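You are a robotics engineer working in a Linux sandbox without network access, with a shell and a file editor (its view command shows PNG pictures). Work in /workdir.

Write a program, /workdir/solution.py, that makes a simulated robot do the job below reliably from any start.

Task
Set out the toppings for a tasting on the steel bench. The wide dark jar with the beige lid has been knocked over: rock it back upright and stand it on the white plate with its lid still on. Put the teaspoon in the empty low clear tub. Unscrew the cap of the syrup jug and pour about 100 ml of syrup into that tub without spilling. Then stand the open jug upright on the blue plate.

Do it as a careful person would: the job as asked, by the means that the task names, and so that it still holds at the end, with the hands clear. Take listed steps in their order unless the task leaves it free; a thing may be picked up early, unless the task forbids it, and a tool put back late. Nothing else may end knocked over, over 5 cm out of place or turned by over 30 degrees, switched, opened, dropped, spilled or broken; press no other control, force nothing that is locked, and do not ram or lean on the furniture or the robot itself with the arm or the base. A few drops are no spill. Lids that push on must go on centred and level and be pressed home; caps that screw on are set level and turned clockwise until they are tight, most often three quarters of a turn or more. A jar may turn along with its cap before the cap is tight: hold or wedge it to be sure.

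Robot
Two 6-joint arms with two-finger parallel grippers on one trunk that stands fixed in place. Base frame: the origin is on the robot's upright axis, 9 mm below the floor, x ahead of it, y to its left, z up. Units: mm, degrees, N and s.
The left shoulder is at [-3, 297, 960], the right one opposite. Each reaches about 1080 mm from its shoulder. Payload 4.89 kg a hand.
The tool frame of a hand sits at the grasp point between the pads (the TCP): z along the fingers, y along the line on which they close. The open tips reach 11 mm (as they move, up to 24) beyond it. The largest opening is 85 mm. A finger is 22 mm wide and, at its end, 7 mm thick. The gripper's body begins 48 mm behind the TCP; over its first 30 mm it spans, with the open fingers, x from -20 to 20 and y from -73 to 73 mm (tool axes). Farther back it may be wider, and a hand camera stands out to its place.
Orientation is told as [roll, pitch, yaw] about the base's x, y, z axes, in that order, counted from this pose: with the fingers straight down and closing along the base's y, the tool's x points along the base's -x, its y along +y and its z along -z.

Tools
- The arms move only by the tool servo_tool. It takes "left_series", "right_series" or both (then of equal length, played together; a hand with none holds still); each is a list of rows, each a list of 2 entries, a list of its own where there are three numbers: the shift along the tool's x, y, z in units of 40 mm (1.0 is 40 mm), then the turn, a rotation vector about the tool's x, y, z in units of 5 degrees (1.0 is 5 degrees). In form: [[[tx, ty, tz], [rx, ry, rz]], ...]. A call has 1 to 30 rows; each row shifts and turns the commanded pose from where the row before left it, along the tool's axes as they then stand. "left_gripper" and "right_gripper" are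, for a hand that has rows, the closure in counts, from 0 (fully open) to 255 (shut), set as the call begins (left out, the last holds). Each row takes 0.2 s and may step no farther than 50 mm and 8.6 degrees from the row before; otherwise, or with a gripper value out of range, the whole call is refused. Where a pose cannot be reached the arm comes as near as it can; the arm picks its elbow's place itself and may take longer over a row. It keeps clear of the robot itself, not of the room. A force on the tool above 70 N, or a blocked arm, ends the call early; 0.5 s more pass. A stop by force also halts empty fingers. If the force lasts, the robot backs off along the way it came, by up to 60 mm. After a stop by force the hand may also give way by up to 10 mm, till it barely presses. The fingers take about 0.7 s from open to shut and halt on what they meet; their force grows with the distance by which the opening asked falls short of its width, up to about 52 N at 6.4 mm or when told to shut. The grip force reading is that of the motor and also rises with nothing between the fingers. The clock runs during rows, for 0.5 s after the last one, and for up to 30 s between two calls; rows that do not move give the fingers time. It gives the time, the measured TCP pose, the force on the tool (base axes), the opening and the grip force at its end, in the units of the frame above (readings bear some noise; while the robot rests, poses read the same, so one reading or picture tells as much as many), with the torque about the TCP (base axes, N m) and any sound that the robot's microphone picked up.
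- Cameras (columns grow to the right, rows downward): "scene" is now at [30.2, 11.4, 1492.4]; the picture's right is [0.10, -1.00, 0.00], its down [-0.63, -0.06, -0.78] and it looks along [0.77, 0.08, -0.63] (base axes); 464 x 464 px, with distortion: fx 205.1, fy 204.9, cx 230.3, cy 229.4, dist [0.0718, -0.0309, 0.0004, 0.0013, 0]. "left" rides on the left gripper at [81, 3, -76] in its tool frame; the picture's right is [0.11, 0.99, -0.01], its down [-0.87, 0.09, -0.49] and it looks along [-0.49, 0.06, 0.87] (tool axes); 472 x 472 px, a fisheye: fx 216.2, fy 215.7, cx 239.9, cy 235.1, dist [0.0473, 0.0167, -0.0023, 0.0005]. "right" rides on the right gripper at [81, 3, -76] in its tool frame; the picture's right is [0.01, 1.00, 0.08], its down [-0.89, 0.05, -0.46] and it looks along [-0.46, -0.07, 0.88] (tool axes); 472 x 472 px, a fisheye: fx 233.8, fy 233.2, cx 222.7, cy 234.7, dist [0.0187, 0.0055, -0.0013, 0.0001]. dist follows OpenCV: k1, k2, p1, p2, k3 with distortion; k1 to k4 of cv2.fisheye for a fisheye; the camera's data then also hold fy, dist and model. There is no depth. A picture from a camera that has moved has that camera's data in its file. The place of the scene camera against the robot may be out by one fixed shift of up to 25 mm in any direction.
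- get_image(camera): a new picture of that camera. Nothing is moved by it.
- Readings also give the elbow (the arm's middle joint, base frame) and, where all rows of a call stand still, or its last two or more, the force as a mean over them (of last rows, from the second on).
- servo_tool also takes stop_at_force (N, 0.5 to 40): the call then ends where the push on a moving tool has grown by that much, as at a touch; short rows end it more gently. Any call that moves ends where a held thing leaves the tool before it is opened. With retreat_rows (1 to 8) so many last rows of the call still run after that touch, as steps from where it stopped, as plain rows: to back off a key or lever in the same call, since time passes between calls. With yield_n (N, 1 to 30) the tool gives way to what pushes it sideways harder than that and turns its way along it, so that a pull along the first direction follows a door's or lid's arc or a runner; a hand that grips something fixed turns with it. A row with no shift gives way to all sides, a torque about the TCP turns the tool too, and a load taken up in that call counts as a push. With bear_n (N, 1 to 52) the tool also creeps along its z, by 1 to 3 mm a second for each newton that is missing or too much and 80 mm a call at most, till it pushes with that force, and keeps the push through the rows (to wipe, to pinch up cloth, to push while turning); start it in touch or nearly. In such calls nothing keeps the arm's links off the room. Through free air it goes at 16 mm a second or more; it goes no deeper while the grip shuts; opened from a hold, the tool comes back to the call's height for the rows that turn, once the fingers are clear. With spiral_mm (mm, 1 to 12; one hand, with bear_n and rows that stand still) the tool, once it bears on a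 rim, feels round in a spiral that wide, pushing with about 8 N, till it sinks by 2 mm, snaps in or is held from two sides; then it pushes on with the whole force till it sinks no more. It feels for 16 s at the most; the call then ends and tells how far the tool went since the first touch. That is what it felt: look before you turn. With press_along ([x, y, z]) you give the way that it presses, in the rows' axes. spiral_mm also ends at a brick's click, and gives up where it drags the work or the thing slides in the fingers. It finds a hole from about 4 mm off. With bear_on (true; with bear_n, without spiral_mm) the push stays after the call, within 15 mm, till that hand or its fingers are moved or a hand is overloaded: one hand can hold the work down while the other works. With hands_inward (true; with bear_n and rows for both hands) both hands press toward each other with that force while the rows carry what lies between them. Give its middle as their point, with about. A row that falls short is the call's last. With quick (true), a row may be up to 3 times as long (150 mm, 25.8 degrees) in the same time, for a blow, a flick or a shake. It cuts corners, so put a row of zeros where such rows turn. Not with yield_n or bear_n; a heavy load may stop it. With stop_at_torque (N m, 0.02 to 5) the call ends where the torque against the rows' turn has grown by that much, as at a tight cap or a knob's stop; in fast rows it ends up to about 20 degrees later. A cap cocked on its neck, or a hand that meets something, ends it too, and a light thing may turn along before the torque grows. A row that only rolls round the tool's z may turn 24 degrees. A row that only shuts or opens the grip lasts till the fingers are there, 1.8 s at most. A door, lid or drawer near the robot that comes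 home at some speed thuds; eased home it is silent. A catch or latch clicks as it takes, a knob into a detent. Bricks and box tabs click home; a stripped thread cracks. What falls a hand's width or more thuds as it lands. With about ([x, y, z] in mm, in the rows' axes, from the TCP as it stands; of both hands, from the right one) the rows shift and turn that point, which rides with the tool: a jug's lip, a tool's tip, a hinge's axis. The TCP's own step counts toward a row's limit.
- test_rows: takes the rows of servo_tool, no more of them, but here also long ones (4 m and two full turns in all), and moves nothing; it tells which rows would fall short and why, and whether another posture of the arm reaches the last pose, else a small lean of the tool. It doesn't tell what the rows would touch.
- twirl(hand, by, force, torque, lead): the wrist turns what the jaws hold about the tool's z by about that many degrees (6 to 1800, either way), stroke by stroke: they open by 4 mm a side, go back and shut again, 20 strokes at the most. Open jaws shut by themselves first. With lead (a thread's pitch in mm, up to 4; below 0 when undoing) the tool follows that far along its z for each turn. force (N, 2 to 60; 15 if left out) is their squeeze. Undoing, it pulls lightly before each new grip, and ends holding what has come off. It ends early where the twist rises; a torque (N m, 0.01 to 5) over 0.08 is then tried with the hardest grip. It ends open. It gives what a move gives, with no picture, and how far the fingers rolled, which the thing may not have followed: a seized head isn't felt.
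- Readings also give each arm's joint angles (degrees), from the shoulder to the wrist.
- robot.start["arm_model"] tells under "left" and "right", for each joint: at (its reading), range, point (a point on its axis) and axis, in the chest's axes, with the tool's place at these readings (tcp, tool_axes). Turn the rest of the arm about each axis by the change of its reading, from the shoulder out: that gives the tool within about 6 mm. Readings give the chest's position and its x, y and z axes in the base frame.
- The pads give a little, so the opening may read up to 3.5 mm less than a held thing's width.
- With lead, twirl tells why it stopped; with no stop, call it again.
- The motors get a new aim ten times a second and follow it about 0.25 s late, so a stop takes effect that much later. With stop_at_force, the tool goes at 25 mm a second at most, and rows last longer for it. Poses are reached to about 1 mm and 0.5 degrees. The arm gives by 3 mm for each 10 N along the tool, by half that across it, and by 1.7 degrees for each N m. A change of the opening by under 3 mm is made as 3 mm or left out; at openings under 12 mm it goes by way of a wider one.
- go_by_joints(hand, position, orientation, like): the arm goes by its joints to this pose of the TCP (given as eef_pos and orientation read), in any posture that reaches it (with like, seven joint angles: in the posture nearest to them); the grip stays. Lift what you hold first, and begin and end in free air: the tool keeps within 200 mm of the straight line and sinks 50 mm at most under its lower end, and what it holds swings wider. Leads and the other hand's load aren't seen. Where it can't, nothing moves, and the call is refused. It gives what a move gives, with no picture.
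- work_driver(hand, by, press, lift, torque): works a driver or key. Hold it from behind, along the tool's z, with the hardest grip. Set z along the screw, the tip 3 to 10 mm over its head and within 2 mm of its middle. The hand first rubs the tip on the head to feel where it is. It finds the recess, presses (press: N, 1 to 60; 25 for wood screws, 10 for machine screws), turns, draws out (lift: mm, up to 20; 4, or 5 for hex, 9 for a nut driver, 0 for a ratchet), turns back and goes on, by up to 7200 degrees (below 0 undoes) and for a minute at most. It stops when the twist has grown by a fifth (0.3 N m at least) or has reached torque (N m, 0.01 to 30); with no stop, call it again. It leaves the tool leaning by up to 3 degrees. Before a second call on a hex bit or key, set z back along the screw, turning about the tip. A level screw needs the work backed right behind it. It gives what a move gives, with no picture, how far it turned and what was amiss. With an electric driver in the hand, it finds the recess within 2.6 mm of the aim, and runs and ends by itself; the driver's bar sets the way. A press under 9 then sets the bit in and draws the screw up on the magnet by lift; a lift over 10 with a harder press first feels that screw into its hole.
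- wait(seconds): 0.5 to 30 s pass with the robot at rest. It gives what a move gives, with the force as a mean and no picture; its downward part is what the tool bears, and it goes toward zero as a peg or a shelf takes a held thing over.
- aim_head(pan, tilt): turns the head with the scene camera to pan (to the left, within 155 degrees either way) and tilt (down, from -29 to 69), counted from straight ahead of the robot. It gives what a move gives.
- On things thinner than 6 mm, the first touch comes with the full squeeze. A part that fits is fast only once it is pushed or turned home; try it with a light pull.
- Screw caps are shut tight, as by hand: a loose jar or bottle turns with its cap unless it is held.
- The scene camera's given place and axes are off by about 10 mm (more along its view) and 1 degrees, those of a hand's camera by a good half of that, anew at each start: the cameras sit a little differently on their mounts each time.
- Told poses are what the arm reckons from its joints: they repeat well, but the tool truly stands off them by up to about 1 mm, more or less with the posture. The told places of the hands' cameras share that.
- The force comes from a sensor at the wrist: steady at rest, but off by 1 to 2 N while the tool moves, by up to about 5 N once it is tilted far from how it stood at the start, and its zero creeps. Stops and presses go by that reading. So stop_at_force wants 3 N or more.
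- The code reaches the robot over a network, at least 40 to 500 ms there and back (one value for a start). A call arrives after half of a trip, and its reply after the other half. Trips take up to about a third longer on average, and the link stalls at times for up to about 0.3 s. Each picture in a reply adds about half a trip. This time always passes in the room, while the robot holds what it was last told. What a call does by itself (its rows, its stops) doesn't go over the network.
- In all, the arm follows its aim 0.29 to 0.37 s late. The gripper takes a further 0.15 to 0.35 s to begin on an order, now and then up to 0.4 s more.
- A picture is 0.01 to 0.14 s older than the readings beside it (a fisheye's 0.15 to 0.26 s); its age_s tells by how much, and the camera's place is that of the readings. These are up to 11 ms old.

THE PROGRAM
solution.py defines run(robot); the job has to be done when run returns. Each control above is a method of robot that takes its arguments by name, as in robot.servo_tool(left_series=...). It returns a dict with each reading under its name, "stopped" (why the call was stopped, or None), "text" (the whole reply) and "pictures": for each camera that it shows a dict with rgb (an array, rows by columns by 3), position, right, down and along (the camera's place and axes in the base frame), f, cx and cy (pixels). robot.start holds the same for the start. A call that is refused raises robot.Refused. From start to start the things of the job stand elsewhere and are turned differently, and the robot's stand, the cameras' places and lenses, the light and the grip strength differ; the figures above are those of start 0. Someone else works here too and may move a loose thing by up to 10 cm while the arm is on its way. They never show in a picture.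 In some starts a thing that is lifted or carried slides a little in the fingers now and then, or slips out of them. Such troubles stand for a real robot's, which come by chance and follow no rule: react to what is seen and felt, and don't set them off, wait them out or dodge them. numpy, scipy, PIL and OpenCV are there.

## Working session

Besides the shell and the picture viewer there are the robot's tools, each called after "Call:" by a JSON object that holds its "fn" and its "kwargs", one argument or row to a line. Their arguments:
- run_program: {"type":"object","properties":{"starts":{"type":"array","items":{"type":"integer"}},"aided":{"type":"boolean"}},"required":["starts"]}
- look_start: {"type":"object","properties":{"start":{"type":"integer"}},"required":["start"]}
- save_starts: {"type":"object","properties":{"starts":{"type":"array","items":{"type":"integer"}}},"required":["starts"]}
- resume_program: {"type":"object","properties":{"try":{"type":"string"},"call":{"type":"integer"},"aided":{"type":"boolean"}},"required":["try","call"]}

Start 0 reads:
time_s: 0.0
left_eef_pos: [372.1, 110.6, 1252.6]
left_orientation: [0.0, 0.0, 0.0]
left_force: [0.0, 0.0, 0.0]
left_wrist_torque: [0.0, 0.0, 0.0]
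left_opening: 85.3
left_grasp_force: 0.1
left_joint angles: [27.0, -7.7, 0.0, 80.8, 73.2, 90.0, 27.0]
left_elbow: [6.1, 439.0, 1380.9]
right_eef_pos: [348.7, -169.1, 1298.1]
right_orientation: [-0.1, 0.1, 0.2]
right_force: [0.0, 0.0, 0.0]
right_wrist_torque: [0.0, 0.0, 0.0]
right_opening: 85.3
right_grasp_force: 0.0
right_joint angles: [20.4, -13.0, 0.0, 77.9, 64.7, 90.0, 20.3]
right_elbow: [-31.8, -447.0, 1374.1]
chest position: [0.2, 0.1, 959.8]
chest axes: [[1.0, 0.0001, 0.0], [-0.0001, 1.0, 0.0], [0.0, 0.0, 1.0]]
head pan, tilt: [5.6, 39.1]
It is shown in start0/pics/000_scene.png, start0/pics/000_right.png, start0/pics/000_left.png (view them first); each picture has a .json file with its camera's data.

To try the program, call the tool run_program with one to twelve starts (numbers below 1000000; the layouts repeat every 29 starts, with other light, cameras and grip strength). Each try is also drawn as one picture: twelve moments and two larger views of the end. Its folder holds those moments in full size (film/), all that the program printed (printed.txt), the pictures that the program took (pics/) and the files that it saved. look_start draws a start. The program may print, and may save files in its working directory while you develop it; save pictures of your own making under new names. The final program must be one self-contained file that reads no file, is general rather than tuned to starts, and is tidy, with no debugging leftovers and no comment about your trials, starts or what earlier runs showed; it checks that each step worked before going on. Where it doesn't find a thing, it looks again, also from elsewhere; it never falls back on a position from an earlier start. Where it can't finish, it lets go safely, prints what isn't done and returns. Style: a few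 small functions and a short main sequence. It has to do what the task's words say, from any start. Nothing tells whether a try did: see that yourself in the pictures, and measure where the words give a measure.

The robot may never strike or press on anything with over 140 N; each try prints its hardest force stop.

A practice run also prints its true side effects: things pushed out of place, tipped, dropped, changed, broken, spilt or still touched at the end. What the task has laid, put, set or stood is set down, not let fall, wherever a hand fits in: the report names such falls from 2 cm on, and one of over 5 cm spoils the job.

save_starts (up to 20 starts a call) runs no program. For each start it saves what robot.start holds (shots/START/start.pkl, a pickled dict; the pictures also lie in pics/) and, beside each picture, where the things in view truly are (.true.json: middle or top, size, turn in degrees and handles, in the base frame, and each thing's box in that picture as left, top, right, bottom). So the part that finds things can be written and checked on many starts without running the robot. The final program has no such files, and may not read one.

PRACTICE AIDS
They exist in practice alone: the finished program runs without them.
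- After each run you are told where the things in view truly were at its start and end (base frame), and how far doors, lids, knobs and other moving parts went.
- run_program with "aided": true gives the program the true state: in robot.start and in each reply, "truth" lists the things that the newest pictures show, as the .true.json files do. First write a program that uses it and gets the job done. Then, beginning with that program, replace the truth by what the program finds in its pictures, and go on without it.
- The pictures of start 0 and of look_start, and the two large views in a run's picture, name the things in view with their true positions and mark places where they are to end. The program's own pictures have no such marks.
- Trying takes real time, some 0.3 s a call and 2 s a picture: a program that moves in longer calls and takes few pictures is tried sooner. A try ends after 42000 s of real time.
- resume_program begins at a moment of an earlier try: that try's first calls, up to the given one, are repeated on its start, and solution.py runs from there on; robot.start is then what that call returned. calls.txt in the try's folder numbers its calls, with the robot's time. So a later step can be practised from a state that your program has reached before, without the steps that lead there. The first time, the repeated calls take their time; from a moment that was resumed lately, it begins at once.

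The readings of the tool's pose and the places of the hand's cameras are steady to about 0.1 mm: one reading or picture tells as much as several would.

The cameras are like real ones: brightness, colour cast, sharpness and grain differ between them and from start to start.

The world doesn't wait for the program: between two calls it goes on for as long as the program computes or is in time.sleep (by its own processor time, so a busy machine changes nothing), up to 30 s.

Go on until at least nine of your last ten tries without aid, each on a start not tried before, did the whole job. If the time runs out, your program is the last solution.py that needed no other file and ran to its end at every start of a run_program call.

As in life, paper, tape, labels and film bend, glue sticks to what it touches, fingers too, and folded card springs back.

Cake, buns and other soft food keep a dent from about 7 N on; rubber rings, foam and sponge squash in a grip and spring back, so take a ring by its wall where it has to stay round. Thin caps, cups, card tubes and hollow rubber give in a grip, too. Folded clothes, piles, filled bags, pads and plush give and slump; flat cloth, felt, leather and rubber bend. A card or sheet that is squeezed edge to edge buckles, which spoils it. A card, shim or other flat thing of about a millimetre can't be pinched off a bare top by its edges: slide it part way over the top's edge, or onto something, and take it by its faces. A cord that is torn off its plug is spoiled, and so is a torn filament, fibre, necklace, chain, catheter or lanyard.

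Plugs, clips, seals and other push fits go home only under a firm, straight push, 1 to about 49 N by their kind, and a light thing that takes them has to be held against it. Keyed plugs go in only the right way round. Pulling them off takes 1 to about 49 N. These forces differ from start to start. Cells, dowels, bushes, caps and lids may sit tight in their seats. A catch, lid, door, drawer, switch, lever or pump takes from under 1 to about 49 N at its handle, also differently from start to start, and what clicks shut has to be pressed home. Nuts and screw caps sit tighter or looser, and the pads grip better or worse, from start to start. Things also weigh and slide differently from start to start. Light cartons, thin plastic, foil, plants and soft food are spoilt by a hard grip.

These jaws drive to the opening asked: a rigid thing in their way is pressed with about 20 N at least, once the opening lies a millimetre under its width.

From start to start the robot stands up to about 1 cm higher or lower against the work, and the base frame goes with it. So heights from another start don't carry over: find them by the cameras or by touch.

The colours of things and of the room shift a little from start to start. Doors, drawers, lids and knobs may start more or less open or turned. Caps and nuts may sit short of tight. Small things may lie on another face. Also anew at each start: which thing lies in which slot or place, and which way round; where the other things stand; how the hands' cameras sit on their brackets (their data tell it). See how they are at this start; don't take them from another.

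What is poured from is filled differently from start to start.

```bash
cd /workdir; ls -laR . | head -50; for f in start0/pics/*.json; do echo $f; cat $f; echo; done; nproc; free -g; python3 -c "import cv2, scipy, numpy; print(cv2.__version__, scipy.__version__, numpy.__version__)"
```

```text
.:
total 16
drwxr-xr-x  4 agent agent 4096 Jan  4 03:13 .
drwxr-xr-x 22 root  root  4096 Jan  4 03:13 ..
drwxr-xr-x  2 agent agent 4096 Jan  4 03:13 pics
drwxr-xr-x  3 agent agent 4096 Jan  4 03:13 start0

./pics:
total 8
drwxr-xr-x 2 agent agent 4096 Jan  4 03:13 .
drwxr-xr-x 4 agent agent 4096 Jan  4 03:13 ..

./start0:
total 12
drwxr-xr-x 3 agent agent 4096 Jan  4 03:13 .
drwxr-xr-x 4 agent agent 4096 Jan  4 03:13 ..
drwxr-xr-x 2 agent agent 4096 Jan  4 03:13 pics

./start0/pics:
total 956
drwxr-xr-x 2 agent agent   4096 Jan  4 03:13 .
drwxr-xr-x 3 agent agent   4096 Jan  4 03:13 ..
-rw-r--r-- 1 agent agent    271 Jan  1  1970 000_left.json
-rw-r--r-- 1 agent agent 345818 Jan  1  1970 000_left.png
-rw-r--r-- 1 agent agent    273 Jan  1  1970 000_right.json
-rw-r--r-- 1 agent agent 259330 Jan  1  1970 000_right.png
-rw-r--r-- 1 agent agent    272 Jan  1  1970 000_scene.json
-rw-r--r-- 1 agent agent 345331 Jan  1  1970 000_scene.png
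start0/pics/000_left.json
{"position": [291.5, 113.3, 1328.2], "right": [-0.107, 0.9942, 0.0073], "down": [0.8672, 0.0897, 0.4897], "along": [0.4862, 0.0587, -0.8718], "f": 216.2, "cx": 239.9, "cy": 235.1, "fy": 215.7, "dist": [0.0473, 0.0167, -0.0023, 0.0005], "model": "fisheye", "age_s": 0.194}
start0/pics/000_right.json
{"position": [269.2, -166.7, 1374.4], "right": [-0.0133, 0.9965, -0.0824], "down": [0.8873, 0.0499, 0.4585], "along": [0.461, -0.067, -0.8849], "f": 233.8, "cx": 222.7, "cy": 234.7, "fy": 233.2, "dist": [0.0187, 0.0055, -0.0013, 0.0001], "model": "fisheye", "age_s": 0.236}
start0/pics/000_scene.json
{"position": [30.2, 11.4, 1492.4], "right": [0.0972, -0.9953, 0.0], "down": [-0.6276, -0.0613, -0.7761], "along": [0.7725, 0.0755, -0.6306], "f": 205.1, "cx": 230.3, "cy": 229.4, "fy": 204.9, "dist": [0.0718, -0.0309, 0.0004, 0.0013, 0], "model": "radial", "age_s": 0.018}
2
               total        used        free      shared  buff/cache   available
Mem:               3           0           3           0           0           3
Swap:              0           0           0
4.12.0 1.16.1 2.3.5
```

View /workdir/start0/pics/000_scene.png

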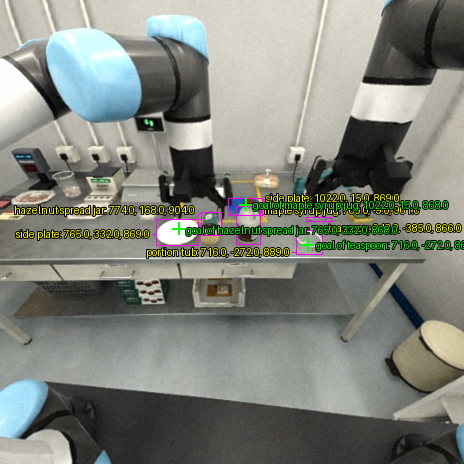

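View /workdir/start0/pics/000_right.png

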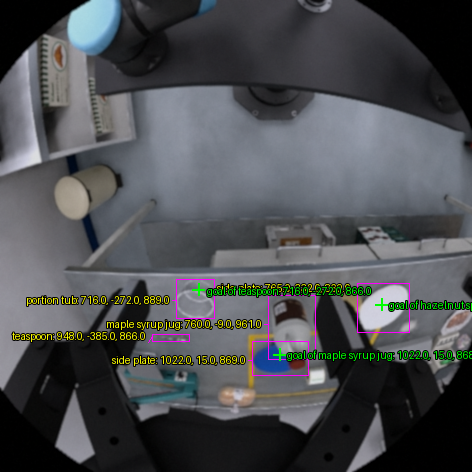

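View /workdir/start0/pics/000_left.png

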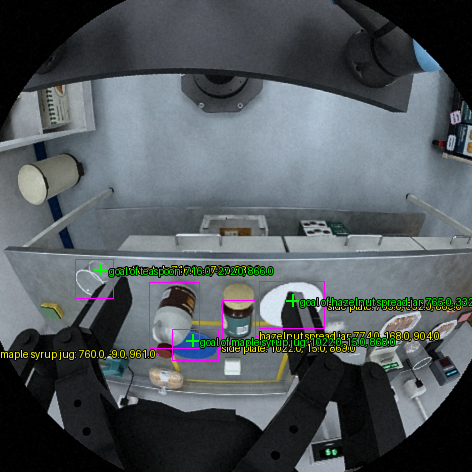

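Call:
{"fn": "save_starts", "kwargs": {
  "starts": [0,1,2,3,4,5,6,7,8,9,10,11,12,13,14,15,16,17,18,19]
}}

```text
shots/0: start.pkl, pics/000_scene.true.json, pics/000_right.true.json, pics/000_left.true.json
shots/1: start.pkl, pics/000_scene.true.json, pics/000_right.true.json, pics/000_left.true.json
shots/2: start.pkl, pics/000_scene.true.json, pics/000_right.true.json, pics/000_left.true.json
shots/3: start.pkl, pics/000_scene.true.json, pics/000_right.true.json, pics/000_left.true.json
shots/4: start.pkl, pics/000_scene.true.json, pics/000_right.true.json, pics/000_left.true.json
shots/5: start.pkl, pics/000_scene.true.json, pics/000_right.true.json, pics/000_left.true.json
shots/6: start.pkl, pics/000_scene.true.json, pics/000_right.true.json, pics/000_left.true.json
start 7: the simulator could not run this start; take another
shots/8: start.pkl, pics/000_scene.true.json, pics/000_right.true.json, pics/000_left.true.json
shots/9: start.pkl, pics/000_scene.true.json, pics/000_right.true.json, pics/000_left.true.json
start 10: the simulator could not run this start; take another
start 11: the simulator could not run this start; take another
shots/12: start.pkl, pics/000_scene.true.json, pics/000_right.true.json, pics/000_left.true.json
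shots/13: start.pkl, pics/000_scene.true.json, pics/000_right.true.json, pics/000_left.true.json
shots/14: start.pkl, pics/000_scene.true.json, pics/000_right.true.json, pics/000_left.true.json
shots/15: start.pkl, pics/000_scene.true.json, pics/000_right.true.json, pics/000_left.true.json
shots/16: start.pkl, pics/000_scene.true.json, pics/000_right.true.json, pics/000_left.true.json
shots/17: start.pkl, pics/000_scene.true.json, pics/000_right.true.json, pics/000_left.true.json
shots/18: start.pkl, pics/000_scene.true.json, pics/000_right.true.json, pics/000_left.true.json
shots/19: start.pkl, pics/000_scene.true.json, pics/000_right.true.json, pics/000_left.true.json
```

Call:
{"fn": "look_start", "kwargs": {
  "start": 1
}}

```text
time_s: 0.0
left_eef_pos: [466.5, 85.5, 1193.7]
left_orientation: [0.0, 0.0, -0.1]
left_force: [0.0, 0.0, 0.0]
left_wrist_torque: [0.0, 0.0, 0.0]
left_opening: 85.1
left_grasp_force: 0.1
left_joint angles: [24.7, 2.7, 0.0, 79.8, 82.5, 90.0, 24.6]
left_elbow: [76.1, 404.9, 1385.1]
right_eef_pos: [499.4, -255.6, 1238.7]
right_orientation: [0.0, -0.1, 0.0]
right_force: [0.0, 0.0, 0.0]
right_wrist_torque: [0.0, 0.0, 0.0]
right_opening: 85.1
right_grasp_force: 0.0
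right_joint angles: [4.0, -4.1, 0.0, 79.8, 75.8, 90.0, 3.9]
right_elbow: [29.1, -414.9, 1383.8]
chest position: [0.1, -0.2, 959.9]
chest axes: [[1.0, -0.0004, 0.0], [0.0004, 1.0, 0.0], [0.0, 0.0, 1.0]]
head pan, tilt: [1.4, 43.8]
pictures: runs/002_start1/pics/000_scene.png, runs/002_start1/pics/000_right.png, runs/002_start1/pics/000_left.png
```

Call:
{"fn": "save_starts", "kwargs": {
  "starts": [20,21,22,23,24,25,26,27,28,29,30,31,32,33,34,35,36,37,39,40]
}}

```text
shots/20: start.pkl, pics/000_scene.true.json, pics/000_right.true.json, pics/000_left.true.json
shots/21: start.pkl, pics/000_scene.true.json, pics/000_right.true.json, pics/000_left.true.json
shots/22: start.pkl, pics/000_scene.true.json, pics/000_right.true.json, pics/000_left.true.json
shots/23: start.pkl, pics/000_scene.true.json, pics/000_right.true.json, pics/000_left.true.json
shots/24: start.pkl, pics/000_scene.true.json, pics/000_right.true.json, pics/000_left.true.json
shots/25: start.pkl, pics/000_scene.true.json, pics/000_right.true.json, pics/000_left.true.json
start 26: the simulator could not run this start; take another
start 27: the simulator could not run this start; take another
start 28: the simulator could not run this start; take another
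shots/29: start.pkl, pics/000_scene.true.json, pics/000_right.true.json, pics/000_left.true.json
start 30: the simulator could not run this start; take another
shots/31: start.pkl, pics/000_scene.true.json, pics/000_right.true.json, pics/000_left.true.json
shots/32: start.pkl, pics/000_scene.true.json, pics/000_right.true.json, pics/000_left.true.json
shots/33: start.pkl, pics/000_scene.true.json, pics/000_right.true.json, pics/000_left.true.json
shots/34: start.pkl, pics/000_scene.true.json, pics/000_right.true.json, pics/000_left.true.json
shots/35: start.pkl, pics/000_scene.true.json, pics/000_right.true.json, pics/000_left.true.json
start 36: the simulator could not run this start; take another
shots/37: start.pkl, pics/000_scene.true.json, pics/000_right.true.json, pics/000_left.true.json
shots/39: start.pkl, pics/000_scene.true.json, pics/000_right.true.json, pics/000_left.true.json
shots/40: start.pkl, pics/000_scene.true.json, pics/000_right.true.json, pics/000_left.true.json
```

```bash
cd /workdir; cat shots/0/pics/*.true.json; ls shots/0/pics; python3 -c "
import pickle
d=pickle.load(open('shots/0/start.pkl','rb'))
for k,v in d.items():
    if k=='pictures':
        for c,p in v.items(): print(c,{a:(b if a!='rgb' else b.shape) for a,b in p.items()})
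    else: print(k,repr(v))
"
```

```text
{"time_s": 0.0, "things": [{"name": "hazelnut spread jar", "centre": [774.0, 168.0, 904.0], "size": [92.0, 92.0, 155.0], "yaw": 95.0, "tilt": 90, "foot_top_z": [852.0, 957.0], "box": [222, 300, 255, 340]}, {"name": "side plate", "centre": [765.0, 332.0, 869.0], "size": [200.0, 197.0, 20.0], "yaw": -107.0, "tilt": 0, "foot_top_z": [859.0, 879.0], "box": [259, 281, 324, 328]}, {"name": "maple syrup jug", "centre": [760.0, -9.0, 961.0], "size": [108.0, 98.0, 205.0], "yaw": -146.0, "tilt": 0, "foot_top_z": [859.0, 1064.0], "box": [149, 282, 199, 348]}, {"name": "portion tub", "centre": [716.0, -272.0, 889.0], "size": [100.0, 98.0, 60.0], "yaw": 53.0, "tilt": 0, "foot_top_z": [859.0, 919.0], "box": [75, 259, 113, 298]}, {"name": "side plate", "centre": [1022.0, 15.0, 869.0], "size": [200.0, 197.0, 20.0], "yaw": -164.0, "tilt": 0, "foot_top_z": [859.0, 879.0], "box": [172, 329, 218, 360]}, {"name": "teaspoon", "centre": [948.0, -385.0, 866.0], "size": [140.0, 29.0, 14.0], "yaw": 100.0, "tilt": 0, "foot_top_z": [859.0, 873.0], "handles": [[952.0, -405.0, 866.0]]}]}{"time_s": 0.0, "things": [{"name": "hazelnut spread jar", "centre": [774.0, 168.0, 904.0], "size": [92.0, 92.0, 155.0], "yaw": 95.0, "tilt": 90, "foot_top_z": [852.0, 957.0]}, {"name": "side plate", "centre": [765.0, 332.0, 869.0], "size": [200.0, 197.0, 20.0], "yaw": -107.0, "tilt": 0, "foot_top_z": [859.0, 879.0], "box": [357, 283, 409, 332]}, {"name": "maple syrup jug", "centre": [760.0, -9.0, 961.0], "size": [108.0, 98.0, 205.0], "yaw": -146.0, "tilt": 0, "foot_top_z": [859.0, 1064.0], "box": [268, 295, 315, 359]}, {"name": "portion tub", "centre": [716.0, -272.0, 889.0], "size": [100.0, 98.0, 60.0], "yaw": 53.0, "tilt": 0, "foot_top_z": [859.0, 919.0], "box": [176, 279,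 214, 318]}, {"name": "side plate", "centre": [1022.0, 15.0, 869.0], "size": [200.0, 197.0, 20.0], "yaw": -164.0, "tilt": 0, "foot_top_z": [859.0, 879.0], "box": [252, 341, 308, 375]}, {"name": "teaspoon", "centre": [948.0, -385.0, 866.0], "size": [140.0, 29.0, 14.0], "yaw": 100.0, "tilt": 0, "foot_top_z": [859.0, 873.0], "handles": [[952.0, -405.0, 866.0]], "box": [152, 334, 189, 341]}]}{"time_s": 0.0, "things": [{"name": "hazelnut spread jar", "centre": [774.0, 168.0, 904.0], "size": [92.0, 92.0, 155.0], "yaw": 95.0, "tilt": 90, "foot_top_z": [852.0, 957.0], "box": [201, 212, 221, 235]}, {"name": "side plate", "centre": [765.0, 332.0, 869.0], "size": [200.0, 197.0, 20.0], "yaw": -107.0, "tilt": 0, "foot_top_z": [859.0, 879.0], "box": [156, 219, 198, 245]}, {"name": "maple syrup jug", "centre": [760.0, -9.0, 961.0], "size": [108.0, 98.0, 205.0], "yaw": -146.0, "tilt": 0, "foot_top_z": [859.0, 1064.0], "box": [236, 206, 260, 244]}, {"name": "portion tub", "centre": [716.0, -272.0, 889.0], "size": [100.0, 98.0, 60.0], "yaw": 53.0, "tilt": 0, "foot_top_z": [859.0, 919.0], "box": [296, 230, 322, 254]}, {"name": "side plate", "centre": [1022.0, 15.0, 869.0], "size": [200.0, 197.0, 20.0], "yaw": -164.0, "tilt": 0, "foot_top_z": [859.0, 879.0], "box": [228, 198, 262, 215]}, {"name": "teaspoon", "centre": [948.0, -385.0, 866.0], "size": [140.0, 29.0, 14.0], "yaw": 100.0, "tilt": 0, "foot_top_z": [859.0, 873.0], "handles": [[952.0, -405.0, 866.0]], "box": [306, 217, 332, 221]}]}000_left.json
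000_left.png
000_left.true.json
000_right.json
000_right.png
000_right.true.json
000_scene.json
000_scene.png
000_scene.true.json
stopped None
text 'time_s: 0.0\nleft_eef_pos: [372.1, 110.6, 1252.6]\nleft_orientation: [0.0, 0.0, 0.0]\nleft_force: [0.0, 0.0, 0.0]\nleft_wrist_torque: [0.0, 0.0, 0.0]\nleft_opening: 85.3\nleft_grasp_force: 0.1\nleft_joint angles: [27.0, -7.7, 0.0, 80.8, 73.2, 90.0, 27.0]\nleft_elbow: [6.1, 439.0, 1380.9]\nright_eef_pos: [348.7, -169.1, 1298.1]\nright_orientation: [-0.1, 0.1, 0.2]\nright_force: [0.0, 0.0, 0.0]\nright_wrist_torque: [0.0, 0.0, 0.0]\nright_opening: 85.3\nright_grasp_force: 0.0\nright_joint angles: [20.4, -13.0, 0.0, 77.9, 64.7, 90.0, 20.3]\nright_elbow: [-31.8, -447.0, 1374.1]\nchest position: [0.2, 0.1, 959.8]\nchest axes: [[1.0, 0.0001, 0.0], [-0.0001, 1.0, 0.0], [0.0, 0.0, 1.0]]\nhead pan, tilt: [5.6, 39.1]'
time_s 0.0
left_eef_pos [372.1, 110.6, 1252.6]
left_orientation [0.0, 0.0, 0.0]
left_force [0.0, 0.0, 0.0]
left_wrist_torque [0.0, 0.0, 0.0]
left_opening 85.3
left_grasp_force 0.1
left_joint angles [27.0, -7.7, 0.0, 80.8, 73.2, 90.0, 27.0]
left_elbow [6.1, 439.0, 1380.9]
right_eef_pos [348.7, -169.1, 1298.1]
right_orientation [-0.1, 0.1, 0.2]
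right_force [0.0, 0.0, 0.0]
right_wrist_torque [0.0, 0.0, 0.0]
right_opening 85.3
right_grasp_force 0.0
right_joint angles [20.4, -13.0, 0.0, 77.9, 64.7, 90.0, 20.3]
right_elbow [-31.8, -447.0, 1374.1]
chest position [0.2, 0.1, 959.8]
chest axes [[1.0, 0.0001, 0.0], [-0.0001, 1.0, 0.0], [0.0, 0.0, 1.0]]
head pan, tilt [5.6, 39.1]
scene {'position': array([  30.2,   11.4, 1492.4]), 'right': array([ 0.0972, -0.9953,  0.    ]), 'down': array([-0.6276, -0.0613, -0.7761]), 'along': array([ 0.7725,  0.0755, -0.6306]), 'f': 205.1, 'cx': 230.3, 'cy': 229.4, 'fy': 204.9, 'dist': array([ 0.0718, -0.0309,  0.0004,  0.0013,  0.    ]), 'model': 'radial', 'age_s': 0.018, 'rgb': (464, 464, 3)}
right {'position': array([ 269.2, -166.7, 1374.4]), 'right': array([-0.0133,  0.9965, -0.0824]), 'down': array([0.8873, 0.0499, 0.4585]), 'along': array([ 0.461 , -0.067 , -0.8849]), 'f': 233.8, 'cx': 222.7, 'cy': 234.7, 'fy': 233.2, 'dist': array([ 0.0187,  0.0055, -0.0013,  0.0001]), 'model': 'fisheye', 'age_s': 0.236, 'rgb': (472, 472, 3)}
left {'position': array([ 291.5,  113.3, 1328.2]), 'right': array([-0.107 ,  0.9942,  0.0073]), 'down': array([0.8672, 0.0897, 0.4897]), 'along': array([ 0.4862,  0.0587, -0.8718]), 'f': 216.2, 'cx': 239.9, 'cy': 235.1, 'fy': 215.7, 'dist': array([ 0.0473,  0.0167, -0.0023,  0.0005]), 'model': 'fisheye', 'age_s': 0.194, 'rgb': (472, 472, 3)}
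arm_model {'left': {'at': [27.01, -7.65, 0.0, 80.84, 73.2, 89.98, 27.03], 'range': [[-170.0, 170.0], [-95.0, 112.0], [0.0, 0.0], [2.0, 164.0], [-66.0, 273.0], [-170.0, 170.0], [-175.0, 175.0]], 'point': [[60.0, 420.0, 0.0], [-2.7, 297.1, 0.0], [-2.7, 297.1, 0.0], [6.4, 439.5, 421.2], [340.7, 269.0, 534.6], [283.0, 155.9, 534.6], [372.1, 110.4, 434.6]], 'axis': [[0.0, 0.0, -1.0], [0.4542, 0.8909, 0.0], [0.0, 0.0, 0.0], [0.4542, 0.8909, 0.0], [-0.4542, -0.8909, 0.0], [0.8909, -0.4542, 0.0002], [0.0, 0.0005, 1.0]], 'slides': [False, False, False, False, False, False, False], 'tcp': [372.1, 110.4, 292.6], 'tool_axes': [[-1.0, -0.0003, 0.0], [-0.0003, 1.0, -0.0005], [0.0, -0.0005, -1.0]]}, 'right': {'at': [20.45, -13.05, 0.0, 77.92, 64.72, 90.0, 20.26], 'range': [[-170.0, 170.0], [-95.0, 112.0], [0.0, 0.0], [2.0, 164.0], [-66.0, 273.0], [-170.0, 170.0], [-175.0, 175.0]], 'point': [[60.0, -420.0, 0.0], [11.8, -290.7, 0.0], [11.8, -290.7, 0.0], [-32.3, -447.0, 414.0], [300.2, -323.0, 580.5], [255.8, -204.0, 580.5], [349.3, -169.1, 480.2]], 'axis': [[0.0, 0.0, 1.0], [-0.3494, 0.937, 0.0], [0.0, 0.0, 0.0], [-0.3494, 0.937, 0.0], [0.3494, -0.937, 0.0], [-0.937, -0.3494, 0.0027], [-0.0026, -0.0009, -1.0]], 'slides': [False, False, False, False, False, False, False], 'tcp': [348.9, -169.3, 338.2], 'tool_axes': [[-1.0, -0.0032, 0.0026], [-0.0032, 1.0, -0.0009], [-0.0026, -0.0009, -1.0]]}}
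```

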